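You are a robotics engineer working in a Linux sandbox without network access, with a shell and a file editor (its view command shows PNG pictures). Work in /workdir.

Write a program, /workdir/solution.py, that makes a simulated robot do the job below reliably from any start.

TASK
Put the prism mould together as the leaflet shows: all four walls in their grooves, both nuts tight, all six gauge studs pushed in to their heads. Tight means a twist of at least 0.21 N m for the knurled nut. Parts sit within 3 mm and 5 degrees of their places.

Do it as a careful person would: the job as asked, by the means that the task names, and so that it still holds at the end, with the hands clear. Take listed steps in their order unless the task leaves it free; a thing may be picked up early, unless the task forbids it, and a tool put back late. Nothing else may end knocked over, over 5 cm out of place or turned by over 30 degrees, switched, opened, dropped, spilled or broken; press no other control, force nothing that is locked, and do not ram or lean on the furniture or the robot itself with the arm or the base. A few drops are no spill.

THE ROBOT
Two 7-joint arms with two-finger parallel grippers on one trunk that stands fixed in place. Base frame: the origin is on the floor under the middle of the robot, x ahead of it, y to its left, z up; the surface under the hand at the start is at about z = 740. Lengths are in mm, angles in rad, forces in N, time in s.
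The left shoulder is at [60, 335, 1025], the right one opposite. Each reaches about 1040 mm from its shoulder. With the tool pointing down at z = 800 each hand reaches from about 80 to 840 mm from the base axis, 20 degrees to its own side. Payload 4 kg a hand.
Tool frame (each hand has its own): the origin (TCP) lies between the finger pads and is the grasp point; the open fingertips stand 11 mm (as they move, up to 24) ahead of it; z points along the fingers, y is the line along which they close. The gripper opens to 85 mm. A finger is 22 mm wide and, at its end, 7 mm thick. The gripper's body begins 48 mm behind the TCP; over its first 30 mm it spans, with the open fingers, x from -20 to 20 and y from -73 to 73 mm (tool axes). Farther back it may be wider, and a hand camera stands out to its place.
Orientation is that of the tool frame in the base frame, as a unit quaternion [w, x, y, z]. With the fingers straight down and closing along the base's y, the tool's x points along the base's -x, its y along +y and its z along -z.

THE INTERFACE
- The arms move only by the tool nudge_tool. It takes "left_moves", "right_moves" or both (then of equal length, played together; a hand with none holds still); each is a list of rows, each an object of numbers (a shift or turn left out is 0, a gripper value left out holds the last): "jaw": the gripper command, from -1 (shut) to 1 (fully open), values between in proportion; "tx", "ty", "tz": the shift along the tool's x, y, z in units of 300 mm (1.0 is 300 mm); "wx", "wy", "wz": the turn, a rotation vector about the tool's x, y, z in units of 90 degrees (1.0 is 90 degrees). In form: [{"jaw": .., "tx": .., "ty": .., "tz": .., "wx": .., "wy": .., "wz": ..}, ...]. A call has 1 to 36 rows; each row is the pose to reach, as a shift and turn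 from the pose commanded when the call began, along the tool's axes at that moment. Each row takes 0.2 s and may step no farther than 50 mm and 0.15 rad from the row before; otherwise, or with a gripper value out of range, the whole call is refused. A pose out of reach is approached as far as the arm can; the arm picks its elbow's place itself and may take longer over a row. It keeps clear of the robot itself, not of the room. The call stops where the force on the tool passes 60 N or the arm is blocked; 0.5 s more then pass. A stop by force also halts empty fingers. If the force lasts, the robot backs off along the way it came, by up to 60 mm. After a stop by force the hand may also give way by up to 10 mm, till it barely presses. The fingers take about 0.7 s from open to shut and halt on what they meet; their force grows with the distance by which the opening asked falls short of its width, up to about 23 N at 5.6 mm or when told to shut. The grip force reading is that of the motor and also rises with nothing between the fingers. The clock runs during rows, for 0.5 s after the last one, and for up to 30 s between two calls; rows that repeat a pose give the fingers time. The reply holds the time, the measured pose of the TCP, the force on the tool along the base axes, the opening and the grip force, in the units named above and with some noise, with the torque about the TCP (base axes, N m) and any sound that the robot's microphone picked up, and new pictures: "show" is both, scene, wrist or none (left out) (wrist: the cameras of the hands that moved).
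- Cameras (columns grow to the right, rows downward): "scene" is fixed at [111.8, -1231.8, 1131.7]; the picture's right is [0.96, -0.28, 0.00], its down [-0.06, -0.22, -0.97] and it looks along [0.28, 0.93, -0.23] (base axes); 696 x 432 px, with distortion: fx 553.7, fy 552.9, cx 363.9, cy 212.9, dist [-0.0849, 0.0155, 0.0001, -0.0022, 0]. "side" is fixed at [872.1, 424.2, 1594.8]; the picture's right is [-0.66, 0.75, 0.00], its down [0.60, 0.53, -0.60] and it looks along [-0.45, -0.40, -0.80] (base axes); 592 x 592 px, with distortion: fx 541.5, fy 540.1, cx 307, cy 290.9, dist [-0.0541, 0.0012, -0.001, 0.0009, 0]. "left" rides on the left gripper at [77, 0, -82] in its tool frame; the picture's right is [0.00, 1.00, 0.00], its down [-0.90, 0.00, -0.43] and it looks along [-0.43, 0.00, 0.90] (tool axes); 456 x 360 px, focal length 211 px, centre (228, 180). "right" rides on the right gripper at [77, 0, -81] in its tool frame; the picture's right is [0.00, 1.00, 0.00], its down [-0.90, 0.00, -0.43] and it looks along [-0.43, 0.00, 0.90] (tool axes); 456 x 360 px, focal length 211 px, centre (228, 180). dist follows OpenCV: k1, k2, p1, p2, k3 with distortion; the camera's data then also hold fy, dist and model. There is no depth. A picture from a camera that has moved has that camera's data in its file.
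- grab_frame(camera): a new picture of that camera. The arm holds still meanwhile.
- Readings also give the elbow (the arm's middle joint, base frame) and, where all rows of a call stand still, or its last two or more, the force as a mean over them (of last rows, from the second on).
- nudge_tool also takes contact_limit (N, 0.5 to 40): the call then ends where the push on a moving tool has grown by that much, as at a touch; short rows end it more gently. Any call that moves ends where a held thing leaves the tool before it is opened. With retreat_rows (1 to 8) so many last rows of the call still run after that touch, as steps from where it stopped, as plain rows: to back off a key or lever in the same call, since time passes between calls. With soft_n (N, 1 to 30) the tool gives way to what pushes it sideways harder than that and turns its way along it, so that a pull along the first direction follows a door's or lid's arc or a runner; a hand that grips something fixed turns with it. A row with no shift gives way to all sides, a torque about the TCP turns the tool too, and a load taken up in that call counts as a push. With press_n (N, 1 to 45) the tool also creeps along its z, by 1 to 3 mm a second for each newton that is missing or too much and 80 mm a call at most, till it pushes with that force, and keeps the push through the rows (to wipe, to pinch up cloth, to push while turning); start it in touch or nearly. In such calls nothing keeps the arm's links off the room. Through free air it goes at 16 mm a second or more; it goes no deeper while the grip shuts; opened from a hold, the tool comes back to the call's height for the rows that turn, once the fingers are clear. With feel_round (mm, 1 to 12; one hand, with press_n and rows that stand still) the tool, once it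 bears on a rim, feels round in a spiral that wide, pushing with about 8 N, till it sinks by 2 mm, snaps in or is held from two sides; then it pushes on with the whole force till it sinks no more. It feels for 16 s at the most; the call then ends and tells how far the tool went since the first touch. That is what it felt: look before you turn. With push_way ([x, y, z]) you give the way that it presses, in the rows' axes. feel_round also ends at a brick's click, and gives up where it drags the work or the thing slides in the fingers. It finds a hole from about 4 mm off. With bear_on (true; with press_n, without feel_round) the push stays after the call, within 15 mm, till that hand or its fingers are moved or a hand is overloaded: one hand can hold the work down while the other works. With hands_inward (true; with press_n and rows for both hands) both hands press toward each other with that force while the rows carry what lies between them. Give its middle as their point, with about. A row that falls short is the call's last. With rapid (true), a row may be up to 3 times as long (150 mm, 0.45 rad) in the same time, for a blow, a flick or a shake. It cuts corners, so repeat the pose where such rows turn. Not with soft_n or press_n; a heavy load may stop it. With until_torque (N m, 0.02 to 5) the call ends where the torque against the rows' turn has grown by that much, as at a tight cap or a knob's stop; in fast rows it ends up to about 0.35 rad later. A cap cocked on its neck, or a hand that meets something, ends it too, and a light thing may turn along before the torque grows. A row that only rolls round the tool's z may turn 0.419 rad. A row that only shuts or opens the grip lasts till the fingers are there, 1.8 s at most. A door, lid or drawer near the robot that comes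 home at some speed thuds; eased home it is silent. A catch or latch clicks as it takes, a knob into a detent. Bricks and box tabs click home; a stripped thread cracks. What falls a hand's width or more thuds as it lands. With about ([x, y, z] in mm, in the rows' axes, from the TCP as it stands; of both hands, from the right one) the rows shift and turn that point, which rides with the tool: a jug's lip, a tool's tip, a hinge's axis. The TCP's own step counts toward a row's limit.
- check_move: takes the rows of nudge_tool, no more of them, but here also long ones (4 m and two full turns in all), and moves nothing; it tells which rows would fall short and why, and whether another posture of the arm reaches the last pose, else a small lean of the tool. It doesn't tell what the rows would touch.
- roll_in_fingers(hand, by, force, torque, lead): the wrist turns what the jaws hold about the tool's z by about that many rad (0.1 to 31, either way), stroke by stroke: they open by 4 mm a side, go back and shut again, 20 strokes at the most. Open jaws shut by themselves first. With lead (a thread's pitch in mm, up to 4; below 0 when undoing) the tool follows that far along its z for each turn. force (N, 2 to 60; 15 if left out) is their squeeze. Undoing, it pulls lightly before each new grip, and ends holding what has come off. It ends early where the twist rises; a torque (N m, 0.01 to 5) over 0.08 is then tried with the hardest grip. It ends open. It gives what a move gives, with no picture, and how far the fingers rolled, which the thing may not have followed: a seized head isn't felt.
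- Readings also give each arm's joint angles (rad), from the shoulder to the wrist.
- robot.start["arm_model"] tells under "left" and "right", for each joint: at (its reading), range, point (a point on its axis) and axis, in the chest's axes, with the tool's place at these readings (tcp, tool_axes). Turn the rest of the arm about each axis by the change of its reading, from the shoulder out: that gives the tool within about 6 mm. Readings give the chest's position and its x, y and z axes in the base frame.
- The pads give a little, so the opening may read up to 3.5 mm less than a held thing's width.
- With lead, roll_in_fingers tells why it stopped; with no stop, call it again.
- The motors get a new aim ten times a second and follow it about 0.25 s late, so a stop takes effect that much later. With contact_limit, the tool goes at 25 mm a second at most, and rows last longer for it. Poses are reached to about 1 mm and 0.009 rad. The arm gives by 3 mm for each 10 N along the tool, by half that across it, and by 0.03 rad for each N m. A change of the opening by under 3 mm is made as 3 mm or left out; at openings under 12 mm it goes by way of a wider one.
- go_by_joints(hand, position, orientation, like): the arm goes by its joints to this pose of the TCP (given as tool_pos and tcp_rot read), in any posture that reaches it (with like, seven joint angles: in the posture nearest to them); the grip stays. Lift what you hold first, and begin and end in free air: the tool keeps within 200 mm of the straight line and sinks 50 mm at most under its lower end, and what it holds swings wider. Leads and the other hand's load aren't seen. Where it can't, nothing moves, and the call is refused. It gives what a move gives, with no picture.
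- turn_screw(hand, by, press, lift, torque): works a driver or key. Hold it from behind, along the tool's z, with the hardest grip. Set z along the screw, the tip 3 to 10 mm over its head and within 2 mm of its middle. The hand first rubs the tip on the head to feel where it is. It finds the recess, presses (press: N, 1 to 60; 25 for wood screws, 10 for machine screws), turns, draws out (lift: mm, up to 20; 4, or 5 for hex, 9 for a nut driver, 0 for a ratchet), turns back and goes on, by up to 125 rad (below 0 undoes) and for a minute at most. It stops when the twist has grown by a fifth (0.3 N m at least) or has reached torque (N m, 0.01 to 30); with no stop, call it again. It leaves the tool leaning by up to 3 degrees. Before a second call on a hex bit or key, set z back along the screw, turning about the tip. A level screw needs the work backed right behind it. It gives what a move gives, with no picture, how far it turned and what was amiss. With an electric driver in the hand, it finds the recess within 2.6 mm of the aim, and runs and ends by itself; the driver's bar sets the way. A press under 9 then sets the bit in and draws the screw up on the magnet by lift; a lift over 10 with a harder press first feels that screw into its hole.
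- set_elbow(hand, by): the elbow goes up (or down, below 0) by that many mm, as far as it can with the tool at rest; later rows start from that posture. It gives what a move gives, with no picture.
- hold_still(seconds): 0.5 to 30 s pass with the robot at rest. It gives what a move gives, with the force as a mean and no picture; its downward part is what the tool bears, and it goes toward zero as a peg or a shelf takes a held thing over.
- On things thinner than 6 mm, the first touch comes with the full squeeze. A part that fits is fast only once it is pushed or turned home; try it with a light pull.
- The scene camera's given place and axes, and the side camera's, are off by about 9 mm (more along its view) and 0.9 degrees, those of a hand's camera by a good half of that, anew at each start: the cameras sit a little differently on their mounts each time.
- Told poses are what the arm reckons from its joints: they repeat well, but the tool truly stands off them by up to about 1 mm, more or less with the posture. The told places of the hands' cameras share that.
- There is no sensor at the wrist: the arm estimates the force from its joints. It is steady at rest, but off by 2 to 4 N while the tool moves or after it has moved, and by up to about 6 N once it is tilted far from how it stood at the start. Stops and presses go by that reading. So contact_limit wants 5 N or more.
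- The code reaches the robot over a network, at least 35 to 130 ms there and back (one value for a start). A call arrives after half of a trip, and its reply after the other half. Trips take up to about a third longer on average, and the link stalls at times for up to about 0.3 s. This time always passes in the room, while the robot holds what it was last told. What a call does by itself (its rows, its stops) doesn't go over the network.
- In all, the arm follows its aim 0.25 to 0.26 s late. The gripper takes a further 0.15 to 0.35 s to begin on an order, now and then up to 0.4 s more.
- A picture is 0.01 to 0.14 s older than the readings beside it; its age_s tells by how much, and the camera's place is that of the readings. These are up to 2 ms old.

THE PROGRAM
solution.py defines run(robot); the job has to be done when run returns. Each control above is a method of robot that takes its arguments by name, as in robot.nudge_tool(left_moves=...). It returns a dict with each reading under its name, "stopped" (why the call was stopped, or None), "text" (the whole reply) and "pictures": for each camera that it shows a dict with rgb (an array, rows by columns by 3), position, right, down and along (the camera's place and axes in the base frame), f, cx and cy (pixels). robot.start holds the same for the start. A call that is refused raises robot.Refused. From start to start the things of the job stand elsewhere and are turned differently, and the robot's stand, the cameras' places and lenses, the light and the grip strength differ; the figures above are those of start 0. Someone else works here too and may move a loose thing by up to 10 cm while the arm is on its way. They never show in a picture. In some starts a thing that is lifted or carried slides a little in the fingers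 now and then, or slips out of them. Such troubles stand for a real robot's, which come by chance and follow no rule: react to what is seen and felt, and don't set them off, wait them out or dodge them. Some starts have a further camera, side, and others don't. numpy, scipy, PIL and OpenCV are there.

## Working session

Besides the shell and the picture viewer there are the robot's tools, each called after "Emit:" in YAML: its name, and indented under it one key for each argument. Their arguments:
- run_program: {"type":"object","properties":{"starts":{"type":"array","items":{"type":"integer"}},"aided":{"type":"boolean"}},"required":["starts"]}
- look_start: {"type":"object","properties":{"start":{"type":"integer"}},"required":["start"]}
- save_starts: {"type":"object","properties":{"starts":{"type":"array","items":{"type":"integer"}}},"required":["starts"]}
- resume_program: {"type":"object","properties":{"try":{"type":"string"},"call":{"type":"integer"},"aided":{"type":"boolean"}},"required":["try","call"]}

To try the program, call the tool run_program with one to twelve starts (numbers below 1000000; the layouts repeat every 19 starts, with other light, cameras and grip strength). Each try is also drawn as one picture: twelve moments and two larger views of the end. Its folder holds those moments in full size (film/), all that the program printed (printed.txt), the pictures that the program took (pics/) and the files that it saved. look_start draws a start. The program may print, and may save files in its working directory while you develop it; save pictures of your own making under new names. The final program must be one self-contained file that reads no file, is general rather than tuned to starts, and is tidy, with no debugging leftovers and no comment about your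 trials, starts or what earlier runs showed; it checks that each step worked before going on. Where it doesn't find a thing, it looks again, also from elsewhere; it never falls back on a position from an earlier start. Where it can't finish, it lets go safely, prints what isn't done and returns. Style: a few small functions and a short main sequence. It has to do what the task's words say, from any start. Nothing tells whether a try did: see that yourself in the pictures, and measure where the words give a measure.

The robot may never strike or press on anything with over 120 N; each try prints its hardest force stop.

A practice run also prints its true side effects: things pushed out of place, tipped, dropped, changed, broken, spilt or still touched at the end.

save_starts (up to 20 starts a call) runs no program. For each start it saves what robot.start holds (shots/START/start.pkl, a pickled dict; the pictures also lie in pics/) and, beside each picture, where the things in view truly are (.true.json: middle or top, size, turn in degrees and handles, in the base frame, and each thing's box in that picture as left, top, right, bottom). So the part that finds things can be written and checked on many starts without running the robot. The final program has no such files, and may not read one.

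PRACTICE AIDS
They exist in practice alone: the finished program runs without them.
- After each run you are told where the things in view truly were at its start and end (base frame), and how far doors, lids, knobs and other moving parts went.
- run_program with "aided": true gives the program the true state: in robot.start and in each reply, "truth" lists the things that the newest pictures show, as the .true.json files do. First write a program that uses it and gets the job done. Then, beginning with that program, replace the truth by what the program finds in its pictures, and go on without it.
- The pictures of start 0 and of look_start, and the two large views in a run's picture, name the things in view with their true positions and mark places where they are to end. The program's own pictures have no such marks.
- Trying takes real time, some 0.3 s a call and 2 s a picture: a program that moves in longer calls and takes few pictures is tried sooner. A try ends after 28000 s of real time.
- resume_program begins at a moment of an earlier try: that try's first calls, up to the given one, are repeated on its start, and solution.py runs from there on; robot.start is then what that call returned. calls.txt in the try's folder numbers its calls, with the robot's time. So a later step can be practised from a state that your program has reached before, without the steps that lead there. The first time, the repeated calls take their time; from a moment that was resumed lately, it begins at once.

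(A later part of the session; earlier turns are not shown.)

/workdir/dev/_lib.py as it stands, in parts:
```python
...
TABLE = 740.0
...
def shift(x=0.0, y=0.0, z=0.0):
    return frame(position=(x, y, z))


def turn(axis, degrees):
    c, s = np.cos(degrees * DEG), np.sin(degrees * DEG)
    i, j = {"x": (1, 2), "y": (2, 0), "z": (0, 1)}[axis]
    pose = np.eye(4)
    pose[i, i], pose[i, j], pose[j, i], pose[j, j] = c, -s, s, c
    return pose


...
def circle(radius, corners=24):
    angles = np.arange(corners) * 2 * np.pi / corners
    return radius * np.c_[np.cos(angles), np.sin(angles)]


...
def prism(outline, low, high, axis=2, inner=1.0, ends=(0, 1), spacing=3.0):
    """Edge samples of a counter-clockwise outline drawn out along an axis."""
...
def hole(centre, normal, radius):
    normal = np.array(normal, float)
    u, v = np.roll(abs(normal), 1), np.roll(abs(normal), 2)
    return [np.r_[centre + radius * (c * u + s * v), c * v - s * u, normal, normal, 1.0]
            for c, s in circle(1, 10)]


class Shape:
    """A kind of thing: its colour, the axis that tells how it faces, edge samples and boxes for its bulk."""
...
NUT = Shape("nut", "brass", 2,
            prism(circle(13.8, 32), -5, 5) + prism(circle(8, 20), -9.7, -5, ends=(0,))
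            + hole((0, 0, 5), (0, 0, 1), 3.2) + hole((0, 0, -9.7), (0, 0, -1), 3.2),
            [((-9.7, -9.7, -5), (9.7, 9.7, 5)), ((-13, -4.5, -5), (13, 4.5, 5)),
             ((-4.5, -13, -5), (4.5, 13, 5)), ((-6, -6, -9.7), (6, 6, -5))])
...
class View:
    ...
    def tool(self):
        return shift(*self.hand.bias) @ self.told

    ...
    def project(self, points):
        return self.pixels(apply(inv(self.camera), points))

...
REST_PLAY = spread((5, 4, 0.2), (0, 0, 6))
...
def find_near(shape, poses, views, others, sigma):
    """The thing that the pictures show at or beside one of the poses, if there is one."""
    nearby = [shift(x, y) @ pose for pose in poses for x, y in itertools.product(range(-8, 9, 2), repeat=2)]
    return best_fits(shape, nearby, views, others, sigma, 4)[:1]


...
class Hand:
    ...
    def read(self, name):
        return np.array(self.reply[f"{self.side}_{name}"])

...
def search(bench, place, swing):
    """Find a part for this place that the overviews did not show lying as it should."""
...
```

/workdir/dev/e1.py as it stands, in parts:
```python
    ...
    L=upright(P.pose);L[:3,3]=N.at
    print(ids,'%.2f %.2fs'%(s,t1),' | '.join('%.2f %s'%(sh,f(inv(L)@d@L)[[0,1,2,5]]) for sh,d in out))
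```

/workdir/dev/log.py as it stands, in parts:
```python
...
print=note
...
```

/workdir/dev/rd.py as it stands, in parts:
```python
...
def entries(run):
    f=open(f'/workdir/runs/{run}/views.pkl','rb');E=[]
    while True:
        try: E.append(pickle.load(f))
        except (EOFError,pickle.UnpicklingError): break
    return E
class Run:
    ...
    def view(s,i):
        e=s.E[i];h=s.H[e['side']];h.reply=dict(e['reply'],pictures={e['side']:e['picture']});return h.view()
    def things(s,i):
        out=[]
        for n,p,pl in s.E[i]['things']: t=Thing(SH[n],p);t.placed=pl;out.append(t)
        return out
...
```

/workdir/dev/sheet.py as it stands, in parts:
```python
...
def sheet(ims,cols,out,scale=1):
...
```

```bash
cd /workdir/dev; cat j2.py | head -40; cat p1.py; cat pl.py; cat rd.py | head -50; grep -n "Looking again\|DROP\|Traceback" ../runs/017_start1*/dbg.txt | cut -c1-190 | head -90
```

```text
from rd import *
E=entries(sys.argv[1]);s=sys.argv[2]
for i in range(int(sys.argv[3]),min(len(E),int(sys.argv[4]))):
    r=E[i]['reply']
    if E[i]['side']==s: print(i,r['time'],np.array(r[s+'_tool_pos']).round(),np.array(r[s+'_joint angles']),r[s+'_elbow'])
from rd import *
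R=Run('017_start36');st=R.H['left'].robot.start
print(st['arm_model']['left']['range'])
for i in (104,105,107):
    v=R.view(i);h=v.hand;print(i,h.pose[:3,3],split_turn(h.pose)[0],h.read('joint angles'),h.posture(h.pose))
b=Bench.__new__(Bench);b.hands=[R.H['right'],R.H['left']];b.things=R.things(108);b.failed_grips=[];b.overviews=[]
pl=leaflet_places(b)[8]
moves=ways_into(b,pl,b.loose(STUD)[0],0);m,d=plan(b,STUD,moves)
t=h.within_reach(shift(z=76)@m.part.pose@m.approach);print(t[:3,3],split_turn(t),h.posture(t))
h.aim=h.pose
for p in h.sweep([t]): print(p[:3,3].round(),round(split_turn(p)[0]),np.round(h.posture(p),2))
from off import *
import _lib
def bench_of(s):
    H,V,T=loadcal(s);b=Bench.__new__(Bench);b.hands=[H['right'],H['left']];b.overviews=V;b.lost=[];b.failed_grips=[]
    b.things=sorted(T,key=lambda t:t.shape is not BASE);b.base.placed=True
    b.things+=find(LEAFLET,RESTS[LEAFLET],V,1)
    return b
if __name__=='__main__':
  for s in [int(a) for a in sys.argv[1:]] or SURVEYS:
    b=bench_of(s);line=''
    t0=time.time()
    for pl in leaflet_places(b):
        line+=' '+pl.shape.name.split()[-1][0].upper()+':'
        try:
            moves=ways_into(b,pl,b.loose(pl.shape)[0],(pl.mouths[0]-4)*pl.out[2])
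            for k in range(3):
                m,direct=plan(b,pl.shape,moves)
                roll=abs(np.arcsin((m.part.pose@m.approach)[2,1])/DEG);m.part.pose=m.goal
                line+=m.hand.side[0]+('~%d'%round(roll) if roll>1 else '')+(',%d'%round(norm(split_turn(m.goal@m.grip.pose)[1])/DEG)+'/%d'%m.hand.posture(m.goal@m.grip.pose)[0] if direct else '>')
                if direct: m.part.placed=True;break
        except Trouble as e: line+='FAIL'
    print(s,'%.0fs'%(time.time()-t0),line,flush=True)
from off import *
SH={s.name:s for s in(BASE,PLATE,WALL,NUT,STUD,LEAFLET)}
def entries(run):
    f=open(f'/workdir/runs/{run}/views.pkl','rb');E=[]
    while True:
        try: E.append(pickle.load(f))
        except (EOFError,pickle.UnpicklingError): break
    return E
class Run:
    def __init__(s,run):
        s.E=entries(run);r=Rb();r.start=pickle.load(open(f'/workdir/runs/{run}/start.pkl','rb'));r.start['pictures']={e['side']:e['picture'] for e in s.E[:2]}
        s.H={k:Hand(r,k) for k in('left','right')}
        for e in s.E:
            if e['cal']: s.H[e['side']].mount=e['mount'];s.H[e['side']].calibrated=True
    def view(s,i):
        e=s.E[i];h=s.H[e['side']];h.reply=dict(e['reply'],pictures={e['side']:e['picture']});return h.view()
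    def things(s,i):
        out=[]
        for n,p,pl in s.E[i]['things']: t=Thing(SH[n],p);t.placed=pl;out.append(t)
        return out
    def raw(s,i):
        im=s.E[i]['picture']['rgb'][...,::-1].copy();cv2.putText(im,str(i),(5,15),0,.5,(0,0,255),1);return im
if __name__=='__main__':
    R=Run(sys.argv[1]);cols=int(sys.argv[2]);sc=float(sys.argv[3]);ims=[]
    for a in sys.argv[4:]:
        if a.endswith('d'):
            i=int(a[:-1]);T=R.things(min(i+1,len(R.E)-1));v=R.view(i)
            if R.E[i]['held']:
                j=min(i+1,len(R.E)-1);g=R.E[j]['grip'] if R.E[j]['held'] else R.E[i]['grip'];P=v.tool@inv(g)
                min([t for t in T if t.shape.name==R.E[i]['held'] and not t.placed],key=lambda t:norm(t.at-P[:3,3])).pose=P
            ims.append(cv2.resize(draw(v,[t for t in T if t.shape is not LEAFLET],3,T),None,fx=sc/3,fy=sc/3,interpolation=cv2.INTER_AREA))
        else: ims.append(cv2.resize(R.raw(int(a)),None,fx=sc,fy=sc,interpolation=cv2.INTER_CUBIC))
    sheet(ims,cols,'/workdir/view/a.png')
../runs/017_start101/dbg.txt:85: 103  228.1 DROP 1 end plate [104.8  212.99  88.99] [ 495.36 -209.6   873.09]
../runs/017_start101/dbg.txt:86: 104  229.4 Looking again: the end plate slipped out
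../runs/017_start101/dbg.txt:181: 232  511.4 DROP 2 nut [-83.58 133.25  79.71] [636.15 -62.47 849.96]
../runs/017_start101/dbg.txt:182: 233  512.9 Looking again: the nut slipped out
../runs/017_start101/dbg.txt:216: 291  646.5 Looking again: the nut slipped out
../runs/017_start101/dbg.txt:246: 345  751.0 Traceback (most recent call last):
../runs/017_start103/dbg.txt:40:  66  160.0 DROP 1 end plate [ -0.22 -87.37  87.07] [ 639.97 -124.61  871.79]
../runs/017_start103/dbg.txt:41:  67  161.8 Looking again: the end plate slipped out
../runs/017_start103/dbg.txt:97: 169  389.6 DROP 2 end plate [-115.79 -117.71   87.69] [ 524.67 -154.93  871.94]
../runs/017_start103/dbg.txt:98: 170  391.0 Looking again: the end plate slipped out
../runs/017_start103/dbg.txt:195: 304  697.8 DROP 3 end plate [ 0.39 88.03 88.27] [637.72  50.89 872.21]
../runs/017_start103/dbg.txt:196: 305  699.4 Looking again: the end plate slipped out
../runs/017_start103/dbg.txt:309: 430  970.8 DROP 4 nut [-105.36   53.96   77.61] [534.14  15.65 849.97]
../runs/017_start103/dbg.txt:310: 431  972.4 Looking again: the nut slipped out
../runs/017_start103/dbg.txt:341: 480 1066.8 Looking again: the fingers missed the nut
../runs/017_start103/dbg.txt:403: 567 1240.9 DROP 5 wall [-134.48  205.65   91.11] [502.41 166.96 863.78]
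../runs/017_start103/dbg.txt:404: 568 1242.2 Looking again: the wall slipped out
../runs/017_start103/dbg.txt:434: 619 1366.3 DROP 6 wall [-72.58   0.52  94.31] [567.81 -38.59 867.24]
../runs/017_start103/dbg.txt:435: 620 1367.6 Looking again: the wall slipped out
../runs/017_start103/dbg.txt:483: 703 1551.1 DROP 7 wall [-72.11   0.77  93.89] [567.49 -37.72 867.23]
../runs/017_start103/dbg.txt:484: 704 1552.5 Looking again: the wall slipped out
../runs/017_start103/dbg.txt:551: 790 1727.8 Looking again: the wall is not in its place
../runs/017_start103/dbg.txt:596: 871 1949.8 Looking again: the arm did not get where it was sent
../runs/017_start103/dbg.txt:597: 873 1952.5 Looking again: the arm did not get where it was sent
../runs/017_start103/dbg.txt:598: 875 1955.0 Looking again: the arm did not get where it was sent
../runs/017_start103/dbg.txt:599: 875 1955.0 Traceback (most recent call last):
../runs/017_start104/dbg.txt:170: 147  321.1 Looking again: the end plate does not find its way in
../runs/017_start104/dbg.txt:204: 194  422.1 DROP 1 end plate [ 0.54 87.64 88.46] [ 483.53 -104.91  872.97]
../runs/017_start104/dbg.txt:205: 195  423.6 Looking again: the end plate slipped out
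../runs/017_start104/dbg.txt:257: 286  617.2 DROP 2 end plate [ 32.35 -17.44  87.98] [455.14   2.28 872.81]
../runs/017_start104/dbg.txt:258: 287  618.7 Looking again: the end plate slipped out
../runs/017_start104/dbg.txt:361: 380  806.2 DROP 3 nut [28.79 10.65 77.26] [462.9  -31.99 848.87]
../runs/017_start104/dbg.txt:362: 381  807.7 Looking again: the nut slipped out
../runs/017_start104/dbg.txt:445: 466  979.2 Looking again: the nut does not find its way in
../runs/017_start104/dbg.txt:477: 513 1080.0 DROP 4 nut [ 92.68 -90.58  77.39] [407.02  78.32 849.59]
../runs/017_start104/dbg.txt:478: 514 1081.5 Looking again: the nut slipped out
../runs/017_start104/dbg.txt:582: 618 1309.5 Looking again: the nut does not find its way in
../runs/017_start104/dbg.txt:614: 667 1425.9 DROP 5 nut [-42.53  30.03  77.88] [528.44 -45.08 849.92]
../runs/017_start104/dbg.txt:615: 668 1427.3 Looking again: the nut slipped out
../runs/017_start104/dbg.txt:672: 769 1615.0 DROP 6 nut [-80.67  72.27  78.43] [562.52 -96.39 850.16]
../runs/017_start104/dbg.txt:673: 770 1616.6 Looking again: the nut slipped out
../runs/017_start104/dbg.txt:831: 964 1993.4 DROP 7 wall [-63.64 -93.35  90.56] [558.79  69.09 864.05]
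../runs/017_start104/dbg.txt:832: 965 1994.8 Looking again: the wall slipped out
../runs/017_start104/dbg.txt:867:1031 2129.8 DROP 8 wall [ 119.68 -335.27  177.41] [394.6  325.37 950.48]
../runs/017_start104/dbg.txt:868:1032 2131.2 Looking again: the wall slipped out
../runs/017_start104/dbg.txt:898:1079 2227.7 DROP 9 wall [24.67 -0.34 92.78] [463.24 -17.22 866.47]
../runs/017_start104/dbg.txt:899:1080 2229.1 Looking again: the wall slipped out
../runs/017_start104/dbg.txt:963:1185 2428.9 DROP 10 wall [ 72.85 -73.22 190.36] [421.37  59.27 964.54]
../runs/017_start104/dbg.txt:964:1186 2430.3 Looking again: the wall slipped out
../runs/017_start104/dbg.txt:1137:1399 2869.7 DROP 11 gauge stud [36.67 57.26 75.92] [450.59 -70.6  848.09]
../runs/017_start104/dbg.txt:1138:1400 2872.0 Looking again: the gauge stud slipped out
../runs/017_start104/dbg.txt:1139:1402 2875.5 Traceback (most recent call last):
../runs/017_start105/dbg.txt:129: 140  308.7 DROP 1 nut [ 97.11 -10.5   79.73] [321.31   3.95 850.25]
../runs/017_start105/dbg.txt:130: 141  310.3 Looking again: the nut slipped out
../runs/017_start105/dbg.txt:204: 278  576.2 DROP 2 nut [ 90.92 -89.05  77.06] [323.58  83.8  849.59]
../runs/017_start105/dbg.txt:205: 279  577.8 Looking again: the nut slipped out
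../runs/017_start105/dbg.txt:288: 367  772.6 Looking again: the nut does not find its way in
../runs/017_start105/dbg.txt:357: 480 1001.8 DROP 3 nut [ 92.03 -87.99  77.1 ] [321.72  82.71 849.24]
../runs/017_start105/dbg.txt:358: 481 1003.4 Looking again: the nut slipped out
../runs/017_start105/dbg.txt:386: 523 1090.0 DROP 4 nut [ 85.3  -93.62  75.97] [326.22  89.52 849.15]
../runs/017_start105/dbg.txt:387: 524 1091.5 Looking again: the nut slipped out
../runs/017_start105/dbg.txt:428: 597 1229.3 Looking again: the fingers missed the nut
../runs/017_start105/dbg.txt:459: 650 1353.0 Looking again: the fingers missed the nut
../runs/017_start105/dbg.txt:524: 737 1550.4 Looking again: no hand can take a nut to its place
../runs/017_start105/dbg.txt:550: 777 1658.6 Looking again: no hand can take a nut to its place
../runs/017_start105/dbg.txt:551: 777 1658.6 Traceback (most recent call last):
../runs/017_start115/dbg.txt:129: 143  315.8 DROP 1 nut [  24.32 -219.93   80.  ] [ 638.98 -120.27  849.95]
../runs/017_start115/dbg.txt:130: 144  317.4 Looking again: the nut slipped out
../runs/017_start115/dbg.txt:155: 186  402.5 Looking again: no hand can take up the fallen nut
../runs/017_start115/dbg.txt:180: 230  515.5 Looking again: no hand can take up the fallen nut
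../runs/017_start115/dbg.txt:208: 282  620.8 Looking again: no hand can take up the fallen nut
../runs/017_start115/dbg.txt:233: 322  704.3 Looking again: no hand can take up the fallen nut
../runs/017_start115/dbg.txt:263: 374  815.0 Looking again: no hand can take up the fallen nut
../runs/017_start115/dbg.txt:264: 374  815.0 Traceback (most recent call last):
../runs/017_start118/dbg.txt:129: 143  315.0 DROP 1 nut [ 82.66 -91.09  78.29] [ 619.05 -146.09  849.6 ]
../runs/017_start118/dbg.txt:130: 144  316.6 Looking again: the nut slipped out
../runs/017_start118/dbg.txt:158: 188  418.9 DROP 2 nut [ 91.84 -88.22  78.87] [ 629.29 -143.55  849.96]
../runs/017_start118/dbg.txt:159: 189  420.3 Looking again: the nut slipped out
../runs/017_start118/dbg.txt:194: 256  570.2 Looking again: the nut is no longer where it was
../runs/017_start118/dbg.txt:271: 327  725.5 Looking again: the nut does not find its way in
../runs/017_start118/dbg.txt:357: 416  899.4 Looking again: the nut does not find its way in
../runs/017_start118/dbg.txt:389: 463 1001.0 DROP 3 nut [ 5.95 39.12 77.23] [540.19 -18.36 849.17]
../runs/017_start118/dbg.txt:390: 464 1002.6 Looking again: the nut slipped out
../runs/017_start118/dbg.txt:423: 522 1130.4 DROP 4 nut [26.56  6.97 79.15] [561.97 -50.22 850.34]
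../runs/017_start118/dbg.txt:424: 523 1131.9 Looking again: the nut slipped out
../runs/017_start118/dbg.txt:458: 591 1263.4 Looking again: no hand can take up the fallen nut
../runs/017_start118/dbg.txt:488: 645 1367.2 Looking again: no hand can take up the fallen nut
../runs/017_start118/dbg.txt:489: 645 1367.2 Traceback (most recent call last):
```

```bash
cd /workdir/dev; sed -n '484,600p' ../runs/017_start103/dbg.txt | grep -v "  view\|stock" | cut -c1-200; python3 j2.py 017_start103 left 270 400 | tail -8;  python3 j2.py 017_start103 right 270 400 | tail -8
```

```text
 704 1552.5 Looking again: the wall slipped out
 734 1600.4 mould 0.86 [-0.19 0.11 -0.06 | -0.01 0.06 0.05] [638.66 -36.88 753.86]
 734 1600.4 mould 0.86 [-0.00 0.00 0.00 | -0.00 0.00 0.00] [638.66 -36.88 753.87]
 734 1600.4 mould 0.86 [-0.34 0.43 -0.25 | 0.19 0.05 -0.00] [638.66 -36.88 753.86]
 734 1600.4 mould 0.86 [-0.00 0.00 0.00 | 0.00 0.00 -0.00] [638.66 -36.88 753.87]
 734 1600.4 mould 0.57 [0.76 -4.22 -0.96 | 0.16 -0.01 0.10] [298.05 -60.23 753.04]
 734 1600.4 mould 0.57 [0.01 -0.07 -0.02 | -0.02 -0.00 -0.02] [298.06 -60.29 753.02]
 734 1600.4 plan wall 1.07 inf
 734 1600.4 == wall right [ 450.53 -139.52  760.01] width 10 cost 1.07 lean [-0. -0. -0.]
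 744 1641.5 close look 0.89 [-1.27 0.32 -0.32 | -0.00 0.00 -0.12]
 747 1647.6   > nudge_tool {'contact_limit': 10} [ 451.1 -141.9  779.7] F [-0.2 -0.1  0.8] M [ 0.03 -0.02  0.02] 23.70 
 748 1649.0 gripped 9.90 22.3 [-0.08 -0.22 -0.60 | 0.02 0.27 0.10]
 749 1649.7 held [0.00 -0.09 -0.00 | 0.00 -0.00 0.30] 9.90 [-0.1 -0.5  0.4]
 758 1666.3 held [0.13 0.32 -0.18 | -0.02 -1.95 -0.29] 9.90 [-1.6 -0.4 -5.1]
 758 1666.3 mould 0.83 [-0.45 -0.15 -1.12 | -0.19 -0.08 -0.05] [638.22 -37.04 752.74]
 758 1666.3    off [-0.81 2.80 74.01 | -5.02 3.35 0.27] gap [78.44 69.58]
 758 1666.3 attempt 1.60
 760 1671.6   > nudge_tool {'contact_limit': 13} [580.6 -39.4 839. ] F [-0.2  1.3 -0.2] M [-0.19 -0.08  0.03] 9.90 stopped in row 14 (right hand): the force on the tool changed by as much as was asked
 760 1671.6 level [0.67 0.68 6.27 | 0.08 0.18 0.13] 0.00
 761 1672.3 held [-0.08 -0.00 1.31 | -0.00 0.46 -0.09] 9.90 [ 0.1  0.7 -0.6]
 761 1672.3 mould 0.83 [0.11 -0.04 -0.07 | 0.02 -0.08 0.01] [638.33 -37.08 752.67]
 761 1672.3    off [-0.06 16.04 40.22 | 0.03 0.05 0.05] gap [40.29 40.16]
 762 1675.1   > nudge_tool {'contact_limit': 10} [569.2 -38.4 844.7] F [ 0.3 -0.4 -4. ] M [ 0.12  0.1  -0.04] 9.90 
 763 1681.9   > nudge_tool {'contact_limit': 20} [568.1 -42.6 836.3] F [-0.4  2.2 -3.7] M [-0.15 -0.16  0.05] 9.90 
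 764 1688.4   > nudge_tool {'contact_limit': 20} [567.5 -40.3 831.7] F [-0.7  0.1 -1.9] M [ 0.34 -0.33  0.15] 9.90 
 765 1690.4   > nudge_tool {'contact_limit': 18} [565.5 -39.8 823.2] F [-0.7 -2.5  4.2] M [ 0.19 -0.21  0.21] 9.90 
 766 1691.1 held [-0.77 -0.11 1.03 | 0.00 4.29 -0.02] 9.90 [-0.8 -2.4  4.3]
 766 1691.1 mould 0.81 [-0.10 -0.02 0.07 | -0.01 0.01 0.00] [638.22 -37.09 752.74]
 766 1691.1    off [0.83 0.42 24.35 | -2.58 0.24 -0.03] gap [24.66 24.04]
 767 1694.3   > nudge_tool {'contact_limit': 18} [565.1 -38.1 818. ] F [ 2.6  1.  -1.5] M [ 0.14 -0.08 -0.02] 9.90 stopped in row 10 (right hand): the force on the tool changed by as much as was asked
 776 1706.3 mould 0.80 [0.60 -0.19 0.23 | -0.16 0.32 0.08] [638.82 -37.28 752.98]
 776 1706.3 seated 0.51 [-1.16 0.01 16.26 | -0.17 4.30 -0.33] [21.93 10.58]
 783 1716.8 mould 0.75 [0.29 -0.37 0.45 | 0.61 -0.08 -0.07] [639.12 -37.64 753.42]
 783 1716.8 seated 0.61 [-0.51 -0.90 19.86 | -0.00 3.10 0.20] [23.94 15.77]
 790 1727.8 mould 0.82 [-0.31 0.48 0.01 | -0.38 0.11 0.20] [638.81 -37.16 753.43]
 790 1727.8 seated 0.47 [0.10 -0.15 19.98 | -0.11 3.23 0.37] [24.24 15.71]
 790 1727.8 Looking again: the wall is not in its place
 816 1770.0 mould 0.93 [-0.07 0.05 1.07 | 0.17 -0.18 0.01] [638.74 -37.11 754.5 ]
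 816 1770.0 mould 0.93 [-0.00 0.00 0.00 | 0.00 0.00 0.00] [638.74 -37.11 754.5 ]
 816 1770.0 mould 0.93 [-0.66 0.34 0.54 | 0.25 0.06 0.30] [638.74 -37.11 754.5 ]
 816 1770.0 mould 0.93 [-0.00 -0.00 0.00 | 0.00 0.00 0.00] [638.74 -37.11 754.5 ]
 816 1770.0 mould 0.25 [-1.93 -5.13 -1.61 | 0.01 0.12 0.04] [733.49 764.91 752.35]
 816 1770.0 mould 0.25 [-0.15 -0.13 0.18 | -0.00 -0.01 0.00] [733.34 764.78 752.53]
 830 1810.1 fallen? wall 0.89 4 [564.09 -37.34 799.7 ] [-0.28 -0.    0.96] False
 842 1842.3 fallen? wall 0.82 1 [ 256.67 -132.51  748.13] [ 0.01 -0.81 -0.58] False
 842 1842.3 fallen? wall 0.82 1 [ 268.88 -129.88  762.59] [-0.08  0.81 -0.58] False
 842 1842.3 fallen? wall 0.68 2 [ 882.08 -217.78  803.24] [-0.39  0.34 -0.86] False
 854 1874.8 fallen? wall 0.77 1 [ 801.61 -224.65  783.88] [-0.46  0.21 -0.86] False
 854 1874.8 fallen? wall 0.67 2 [ 392.44 -538.45  757.77] [-0.01  0.44 -0.9 ] False
 854 1874.8 fallen? wall 0.51 1 [573.32 -38.18 791.99] [ 0.26 -0.    0.97] False
 866 1906.5 fallen? wall 0.75 2 [843.36  10.18 811.79] [-0.85  0.35  0.39] False
 866 1906.5 == wall right [843.36  10.18 811.79] width 40 cost 20.21 lean [ 83.4  -25.61   0.  ]
 871 1949.8 Looking again: the arm did not get where it was sent
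 873 1952.5 Looking again: the arm did not get where it was sent
 875 1955.0 Looking again: the arm did not get where it was sent
 875 1955.0 Traceback (most recent call last):
  File "solution.py", line 1799, in run
```

```bash
cd /workdir/dev; sed -n '404,600p' ../runs/017_start103/dbg.txt | grep  "stock wall\|DROP\|== \|fallen" | cut -c1-260; sed -n '484,600p' ../runs/017_start103/dbg.txt | grep  "  view" | awk '{printf "%s:%s ", $1,$4}'; echo; python3 - <<'E'
from rd import *
E=entries('017_start103');print(len(E))
for i in range(len(E)-3,len(E)):
    r=E[i]['reply'];print(i,r['time'],E[i]['side'],r['right_tool_pos'],r['right_joint angles'],r['left_joint angles'])
E
tail -5 ../runs/017_start103/calls.txt | cut -c1-300
```

```text
 602 1314.3 stock wall [841. 331. 760.] 0.87 [638. 312. 766.] 0.82 [477.  92. 760.] 0.80 [470. 264. 760.] 0.77
 602 1314.3 == wall left [637.55 311.62 765.71] width 10 cost 1.07 lean [-0. -0. -0.]
 619 1366.3 DROP 6 wall [-72.58   0.52  94.31] [567.81 -38.59 867.24]
 650 1418.4 stock wall [841. 331. 760.] 0.85 [471. 262. 766.] 0.80 [475. 110. 760.] 0.70 [ 325. -156.  760.] 0.59
 664 1456.5 fallen? wall 0.92 4 [570.24 -13.92 795.13] [-0.28 -0.07  0.96] False
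 664 1456.5 == wall right [570.24 -13.92 795.13] width 10 cost 0.00 lean [17.1  0.1  0. ]
 685 1514.5 == wall left [470.59 261.89 765.98] width 10 cost 1.07 lean [-0.  0.  0.]
 703 1551.1 DROP 7 wall [-72.11   0.77  93.89] [567.49 -37.72 867.23]
 734 1600.4 stock wall [841. 331. 760.] 0.86 [ 451. -140.  760.] 0.80 [476.  91. 766.] 0.67 [ 325. -156.  760.] 0.66
 734 1600.4 == wall right [ 450.53 -139.52  760.01] width 10 cost 1.07 lean [-0. -0. -0.]
 816 1770.0 stock wall [841. 330. 760.] 0.81 [477.  92. 766.] 0.77 [ 846. -175.  766.] 0.57 [ 403. -449.  760.] 0.53
 830 1810.1 fallen? wall 0.89 4 [564.09 -37.34 799.7 ] [-0.28 -0.    0.96] False
 842 1842.3 fallen? wall 0.82 1 [ 256.67 -132.51  748.13] [ 0.01 -0.81 -0.58] False
 842 1842.3 fallen? wall 0.82 1 [ 268.88 -129.88  762.59] [-0.08  0.81 -0.58] False
 842 1842.3 fallen? wall 0.68 2 [ 882.08 -217.78  803.24] [-0.39  0.34 -0.86] False
 854 1874.8 fallen? wall 0.77 1 [ 801.61 -224.65  783.88] [-0.46  0.21 -0.86] False
 854 1874.8 fallen? wall 0.67 2 [ 392.44 -538.45  757.77] [-0.01  0.44 -0.9 ] False
 854 1874.8 fallen? wall 0.51 1 [573.32 -38.18 791.99] [ 0.26 -0.    0.97] False
 866 1906.5 fallen? wall 0.75 2 [843.36  10.18 811.79] [-0.85  0.35  0.39] False
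 866 1906.5 == wall right [843.36  10.18 811.79] width 40 cost 20.21 lean [ 83.4  -25.61   0.  ]
711:173 714:174 717:175 720:176 725:177 728:178 731:179 734:180 740:181 742:182 744:183 749:184 754:185 756:186 758:187 761:188 766:189 772:190 774:191 776:192 779:193 781:194 783:195 786:196 788:197 790:198 793:199 796:200 799:201 802:202 807:203 810:204 813:205 816:206 821:207 824:208 827:209 830:210 833:211 836:212 839:213 842:214 845:215 848:216 851:217 854:218 857:219 860:220 863:221 866:222 
223
220 1899.7 right [760.5, -196.9, 914.5] [0.445, 1.054, 0.894, 0.754, -0.81, 1.395, 2.136] [0.403, 0.271, 1.213, 1.667, -0.26, 1.389, 2.597]
221 1903.1 right [783.5, -304.3, 912.3] [0.372, 0.967, 0.873, 1.037, -0.862, 1.098, 2.426] [0.403, 0.271, 1.213, 1.667, -0.258, 1.389, 2.597]
222 1906.5 right [844.7, -262.0, 889.0] [0.389, 0.948, 0.672, 1.276, -1.199, 0.564, 2.766] [0.403, 0.271, 1.213, 1.667, -0.258, 1.389, 2.597]
871 1949.8 s nudge_tool
872 1950.6 s nudge_tool
873 1952.5 s nudge_tool
874 1953.3 s nudge_tool
875 1955.0 s nudge_tool
```

```bash
cd /workdir/runs; grep -h -A1 "fallen?" 01[5-7]_start*/dbg.txt | grep "fallen?" | awk '{ $1="";$2="";$3=""; print}' | sed 's/gauge stud/stud/; s/end plate/plate/' | sort -k1,1 -k2,2nr | awk '$2>0.62' | cut -c1-80 | head -120
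```

```text
   nut 0.88 4 [ 749.61 -110.4 753.2 ] [-1. 0.02 -0. ] False
   nut 0.88 4 [ 750.46 -110.44 752.53] [-1. -0.03 -0.04] False
   nut 0.88 4 [488.36 -8.33 749.54] [-0. 0. 1.] True
   nut 0.87 4 [ 749.58 -110.46 752.94] [-0.98 0.19 0.01] False
   nut 0.87 4 [514.19 -20.89 762.65] [-0.02 0.04 1. ] False
   nut 0.86 4 [ 749.95 -110.73 752.85] [-0.99 -0.12 -0.02] False
   nut 0.85 3 [660.4 -87.17 744.39] [-0. 0.02 -1. ] False
   nut 0.85 4 [321.26 -46.66 762.75] [-0.01 0.08 1. ] False
   nut 0.85 4 [590.39 4.63 744.48] [-0.14 0.09 0.99] False
   nut 0.84 3 [488.44 -7.63 749.57] [0. 0. 1.] True
   nut 0.84 4 [ 750.04 -110.5 752.53] [-0.98 0.2 0. ] False
   nut 0.80 4 [ 593.46 -211.6 745.01] [-0.28 -0.12 0.95] False
   nut 0.79 4 [553.91 -76.68 762.87] [-0.07 0.05 1. ] False
   nut 0.76 3 [472.63 63.71 752.13] [-0.99 0.15 -0.01] False
   nut 0.74 3 [472.87 63.69 753.45] [-1. 0.08 0.05] False
   nut 0.71 1 [473.13 64.2 749.54] [-1. -0.01 -0.04] False
   plate 0.96 4 [ 494. -173.81 753.55] [-0. 0.94 -0.35] False
   plate 0.96 4 [ 616.01 -173.11 760.7 ] [-0. 1. -0.01] False
   plate 0.91 4 [533.48 -19.14 760.74] [-0. -1. -0.]
   plate 0.91 4 [586.4 174.14 772.4 ] [ 0. -0. 1.]
   plate 0.88 4 [470.57 -51.62 772.62] [-0. 0.01 1. ] False
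   plate 0.87 4 [ 565.29 -205.92 746.98] [-0. -1. -0.] False
   plate 0.87 4 [529.7 -3.33 759.01] [ 0. -0. 1.]
   plate 0.86 4 [510.24 51.1 772.96] [0. 0.01 1. ]
   stud 0.86 4 [ 335.82 -279.24 746.87] [-0. -0. 1.] True
   stud 0.86 4 [ 335.91 -279.09 746.9 ] [ 0. -0. 1.] True
   stud 0.86 4 [ 520.72 -226.42 746.85] [-0. 0. 1.] True
   stud 0.85 4 [ 336.09 -279.38 746.87] [-0. -0. 1.] True
   stud 0.85 4 [ 336.22 -279.09 746.92] [ 0. -0. 1.] True
   stud 0.85 4 [ 376.93 -252.31 746.89] [-0. 0. 1.] True
   stud 0.85 4 [ 535.43 -229.17 745.44] [ 0.05 -0.07 1. ] False
   stud 0.84 4 [ 336.17 -279.15 746.9 ] [ 0. -0. 1.] True
   stud 0.83 4 [ 377.13 -175.7 744.59] [ 0.03 -0.09 1. ] False
   stud 0.83 4 [ 421.01 -273.76 745.44] [ 0.06 -0.11 0.99] False
   stud 0.83 4 [ 447.04 -204.24 746.89] [ 0. -0. 1.] True
   stud 0.83 4 [ 494.41 -176.73 746.82] [-0. 0. 1.] True
   stud 0.83 4 [484.25 175.15 746.84] [-0. 0. 1.] True
   stud 0.82 4 [ 386.38 -236.88 746.88] [-0. 0. 1.] True
   stud 0.82 4 [828.36 125.56 747.97] [ 0.29 -0.02 0.96]
   stud 0.81 4 [ 377.1 -250.76 744.33] [ 0.04 -0.1 0.99] False
   stud 0.80 4 [ 420.7 -274.13 746.92] [ 0. -0. 1.] True
   stud 0.78 4 [ 377.23 -175.44 746.86] [-0. -0. 1.] True
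   stud 0.78 4 [ 595.73 -298.08 746.84] [-0. 0. 1.] True
   stud 0.77 4 [ 376.62 -250.43 744.75] [0.06 0.16 0.99] False
   stud 0.77 4 [ 377.01 -175.34 744.75] [ 0.08 -0.13 0.99] False
   stud 0.77 4 [ 420.84 -274.15 746.82] [-0. -0. 1.] True
   stud 0.77 4 [ 420.9 -274.26 746.87] [ 0. -0. 1.] True
   stud 0.76 4 [ 480.31 -274.32 745.11] [-0.19 0.06 0.98] False
   stud 0.75 4 [ 473.41 -170.17 745.54] [0.04 0.09 1. ]
   stud 0.75 4 [ 596.65 -298.66 746.89] [-0. 0. 1.] True
   stud 0.74 3 [ 532.15 -290.15 744.21] [-0.08 -0.09 0.99]
   stud 0.74 4 [ 520.94 -211.18 745.55] [0.05 0.04 1. ]
   stud 0.72 4 [ 643.46 -280.63 746.42] [-0. 0.12 0.99]
   wall 0.92 4 [570.24 -13.92 795.13] [-0.28 -0.07 0.96] False
   wall 0.91 4 [358.78 303.66 759.59] [0. 0.01 1. ]
   wall 0.90 1 [ 242.04 -201.71 754.17] [ 0. 0.91 -0.42] False
   wall 0.89 4 [564.09 -37.34 799.7 ] [-0.28 -0. 0.96] False
   wall 0.86 1 [454.02 242.08 800.71] [-0.67 0.42 -0.61] False
   wall 0.84 4 [474.86 -11.77 793.89] [-0.26 -0.03 0.97] False
   wall 0.83 1 [418.87 282.7 750.38] [ 0.01 0.79 -0.61] False
   wall 0.82 1 [ 256.67 -132.51 748.13] [ 0.01 -0.81 -0.58] False
   wall 0.82 1 [ 268.88 -129.88 762.59] [-0.08 0.81 -0.58] False
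   wall 0.80 1 [238.19 -37. 745.93] [-0. 0.88 -0.47] False
   wall 0.80 1 [416.47 277.08 757.85] [ 0. -0.79 -0.61] False
   wall 0.77 1 [ 801.61 -224.65 783.88] [-0.46 0.21 -0.86] False
   wall 0.75 2 [843.36 10.18 811.79] [-0.85 0.35 0.39] False
   wall 0.74 1 [ 686.2 -399.19 766.01] [-0. -0. 1.] True
   wall 0.68 2 [ 882.08 -217.78 803.24] [-0.39 0.34 -0.86] False
   wall 0.67 2 [ 392.44 -538.45 757.77] [-0.01 0.44 -0.9 ] False
```

```bash
cd /workdir/dev; cat > n1.py <<'E'
from rd import *
import re,glob
UP=shift(z=TABLE+9.7);DN=shift(z=TABLE+5)@turn('x',180)
ims=[]
for d in sorted(glob.glob('../runs/017_start*'))+sorted(glob.glob('../runs/015_start*')):
    run=d.split('/')[-1];L=open(d+'/dbg.txt').read().split('\n');R=None;cur=None
    for k,l in enumerate(L):
        m=re.search(r'== nut \w+ \[(.*?)\]',l)
        if m: cur=np.array(m.group(1).split(),float)
        elif '==' in l: cur=None
        m=re.search(r'view (\d+)',l)
        if m: vi=int(m.group(1))
        if 'close look' in l and cur is not None and cur[2]<751:
            R=R or Run(run);v=R.view(vi);T=[t for t in R.things(vi) if norm(t.at-cur)>3]
            out=[]
            for rest in (UP,DN):
                s=find_near(NUT,[shift(*cur[:2])@rest],[v],T,REST_PLAY);out.append(s[0].score if s else 0)
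            print(run,vi,cur,'up %.2f down %.2f'%tuple(out),'<<<' if out[1]>out[0] else '')
            if int(run.split('start')[1])>100:
                p=v.project(cur).astype(int);im=R.E[vi]['picture']['rgb'][...,::-1][max(0,p[1]-32):p[1]+32,max(0,p[0]-32):p[0]+32]
                im=cv2.resize(im,(192,192),interpolation=cv2.INTER_CUBIC);cv2.putText(im,'%s:%d'%(run[-3:],vi),(2,12),0,.45,(0,0,255),1);cv2.putText(im,'%.2f %.2f'%tuple(out),(2,186),0,.45,(0,0,255),1);ims.append(im)
sheet(ims,7,'/workdir/view/a.png')
E
python3 n1.py | awk '{print $1,$2,$(NF-4),$(NF-3),$(NF-2),$(NF-1),$NF}' | paste - - | column -t | cut -c1-170
```

```text
bash: column: command not found
```

View /workdir/view/a.png

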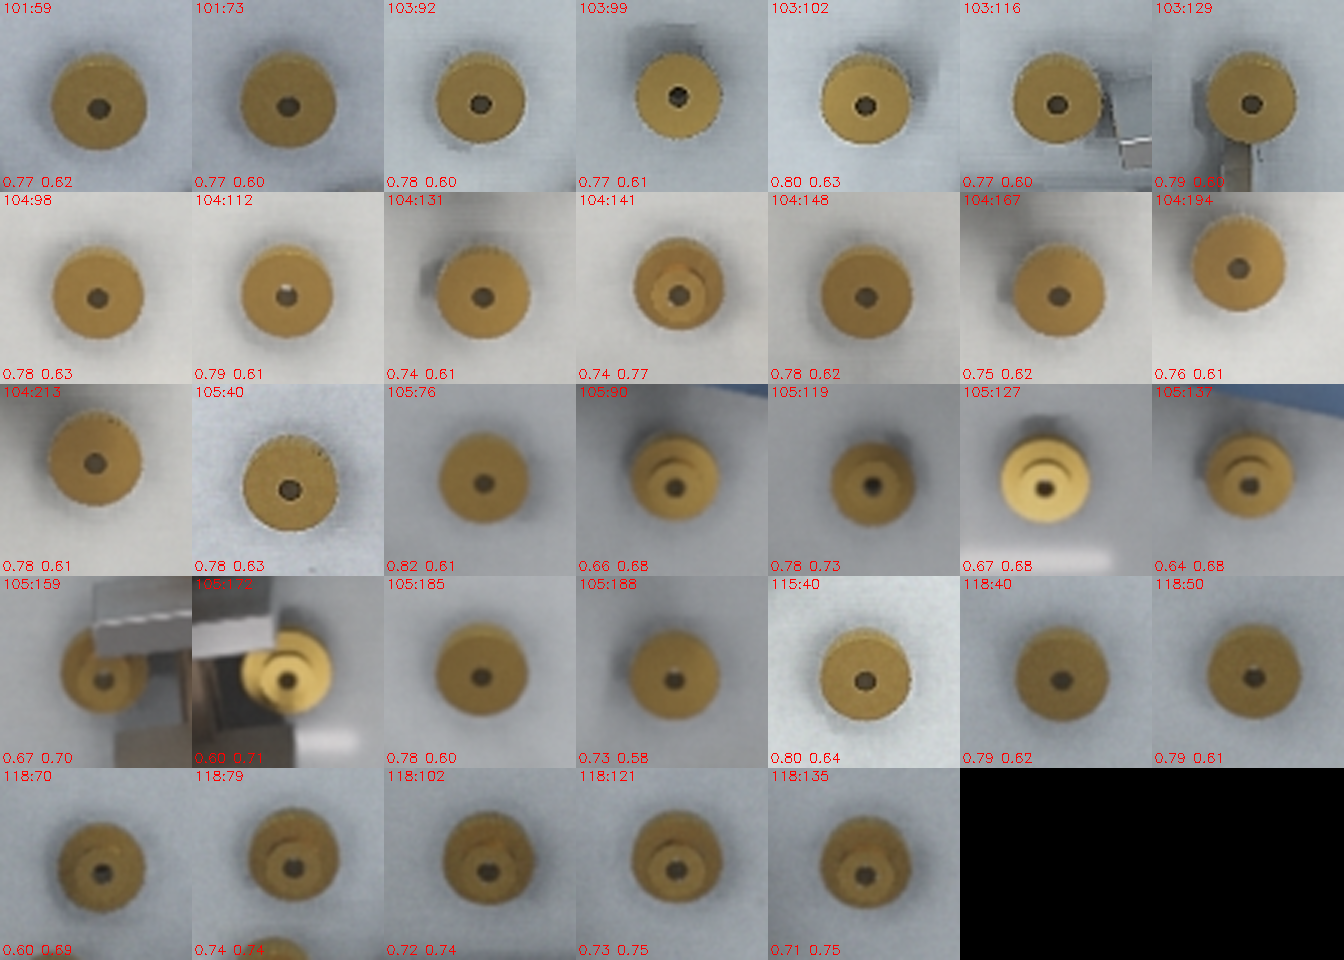

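```bash
cd /workdir/dev; grep -B3 -m1 "no hand can take up" ../runs/017_start115/dbg.txt | cut -c1-150; grep -B3 -m1 "no hand can take up" ../runs/017_start118/dbg.txt | cut -c1-150; cat > n2.py <<'E'
from rd import *
import _lib
ims=[]
for run,vi,at in (('017_start115',int(sys.argv[1]),(750,-110,753)),('017_start118',int(sys.argv[2]),(472.6,63.7,753))):
    R=Run(run)
    for i in range(vi-3,vi+1):
        v=R.view(i);p=v.project(np.array(at,float)).astype(int);im=R.E[i]['picture']['rgb'][...,::-1]
        im=cv2.copyMakeBorder(im,80,80,80,80,0)[p[1]:p[1]+160,p[0]:p[0]+160]
        ims.append(cv2.resize(im,(300,300),interpolation=cv2.INTER_CUBIC))
    print([(t.shape.name,t.at.round()) for t in R.things(vi) if norm(t.at-at)<220])
sheet(ims,4,'/workdir/view/a.png')
E
a=$(grep -B6 -m1 "no hand can take up" ../runs/017_start115/dbg.txt | grep " view" | tail -1 | awk '{print $4}'); b=$(grep -B6 -m1 "no hand can take up" ../runs/017_start118/dbg.txt | grep " view" | tail -1 | awk '{print $4}'); echo $a $b; python3 n2.py $a $b
```

```text
 183  399.1   view 52 right
 186  402.5   view 53 right
 186  402.5 fallen? nut 0.88 4 [ 749.61 -110.4   753.2 ] [-1.    0.02 -0.  ] False
 186  402.5 Looking again: no hand can take up the fallen nut
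 588 1259.8   view 155 left
 591 1263.4   view 156 left
 591 1263.4 fallen? nut 0.76 3 [472.63  63.71 752.13] [-0.99  0.15 -0.01] False
 591 1263.4 Looking again: no hand can take up the fallen nut
53 156
[('end plate', array([585.,   4., 773.])), ('nut', array([ 624., -254.,  750.])), ('gauge stud', array([ 603., -102.,  747.])), ('gauge stud', array([ 682., -146.,  747.]))]
[('base', array([535., -57., 753.])), ('end plate', array([ 537., -146.,  773.])), ('end plate', array([533.,  31., 773.])), ('wall', array([365., 115., 760.])), ('wall', array([590., 182., 760.])), ('wall', array([435., 276., 760.]))]
```

View /workdir/view/a.png

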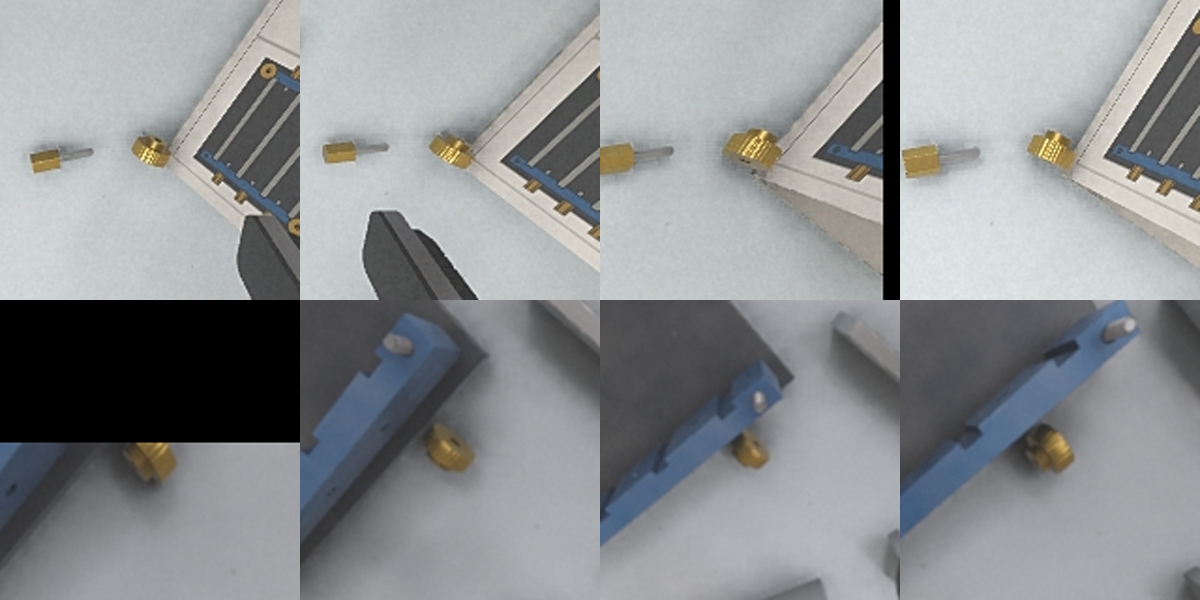

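```bash
cd /workdir/dev; cat > n3.py <<'E'
from rd import *
import re,glob
def nut(r,h=-9.7,b=3.2):
    return Shape("nut", "brass", 2, prism(circle(13.8, 32), -5, 5) + prism(circle(r, 20), h, -5, ends=(0,))
            + hole((0, 0, 5), (0, 0, 1), b) + hole((0, 0, h), (0, 0, -1), b),NUT.boxes)
N=[nut(r) for r in (7.5,8,8.5,9)]
cases=[('017_start104',[141],None),('017_start105',[90],None),('017_start105',[119],None),('017_start105',[127],None),('017_start118',[79],None),('017_start118',[121],None),('017_start104',[131],None),('017_start105',[188],None)]
for d in sorted(glob.glob('../runs/017_start1*')):
    for l in open(d+'/dbg.txt'):
        m=re.search(r'view (\d+)',l)
        if m: vi=int(m.group(1))
        m=re.search(r'fallen\? nut (\S+) \d \[(.*?)\] \[(.*?)\]',l)
        if m and float(m.group(1))>.7 and abs(float(m.group(3).split()[2]))>.9: cases.append((d.split('/')[-1],list(range(vi-3,vi+1)),np.array(m.group(2).split(),float)))
for run,vs,at in cases:
    R=Run(run);V=[R.view(i) for i in vs];T=R.things(vs[-1])
    if at is None: at=min([t for t in T if t.shape is NUT],key=lambda t:norm(t.at-V[0].tool[:3,3])).at
    T=[t for t in T if norm(t.at-at)>6];fl=TABLE+14*(at[2]>757);out=''
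    for S in N:
        sc=[]
        for rest in (shift(z=fl+9.7),shift(z=fl+5)@turn('x',180)):
            s=find_near(S,[shift(*at[:2])@rest],V,T,REST_PLAY);sc.append(s[0].score if s else 0)
        out+='  %.2f/%.2f'%tuple(sc)
    print(run,vs[-1],len(vs),at.round(),out)
E
python3 n3.py
```

```text
017_start104 141 1 [364. 181. 750.]   0.72/0.73  0.74/0.77  0.76/0.77  0.79/0.73
017_start105 90 1 [334. 132. 750.]   0.66/0.66  0.66/0.68  0.67/0.64  0.68/0.67
017_start105 119 1 [590.   5. 744.]   0.78/0.73  0.78/0.73  0.78/0.73  0.76/0.69
017_start105 127 1 [415. 175. 750.]   0.67/0.67  0.67/0.68  0.67/0.66  0.67/0.65
017_start118 79 1 [ 594. -211.  750.]   0.73/0.72  0.74/0.74  0.75/0.74  0.76/0.73
017_start118 121 1 [453. 106. 750.]   0.70/0.71  0.72/0.77  0.73/0.79  0.74/0.74
017_start104 131 1 [413. 142. 750.]   0.74/0.60  0.74/0.61  0.76/0.62  0.77/0.60
017_start105 188 1 [415. 175. 750.]   0.72/0.59  0.73/0.58  0.75/0.58  0.75/0.61
017_start101 86 4 [660. -87. 744.]   0.71/0.81  0.70/0.85  0.71/0.85  0.74/0.82
017_start103 115 4 [488.  -8. 750.]   0.83/0.56  0.83/0.58  0.85/0.59  0.87/0.60
017_start103 128 4 [488.  -8. 750.]   0.88/0.65  0.88/0.64  0.88/0.63  0.89/0.64
017_start104 184 4 [514. -21. 763.]   0.83/0.53  0.83/0.53  0.84/0.54  0.85/0.54
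017_start104 207 4 [554. -77. 763.]   0.76/0.54  0.78/0.55  0.79/0.56  0.80/0.57
017_start105 57 4 [321. -47. 763.]   0.85/0.00  0.85/0.00  0.85/0.00  0.85/0.26
017_start105 112 4 [590.   5. 744.]   0.70/0.76  0.70/0.81  0.70/0.84  0.71/0.82
017_start118 63 4 [ 593. -212.  745.]   0.60/0.71  0.60/0.75  0.57/0.77  0.58/0.76
```

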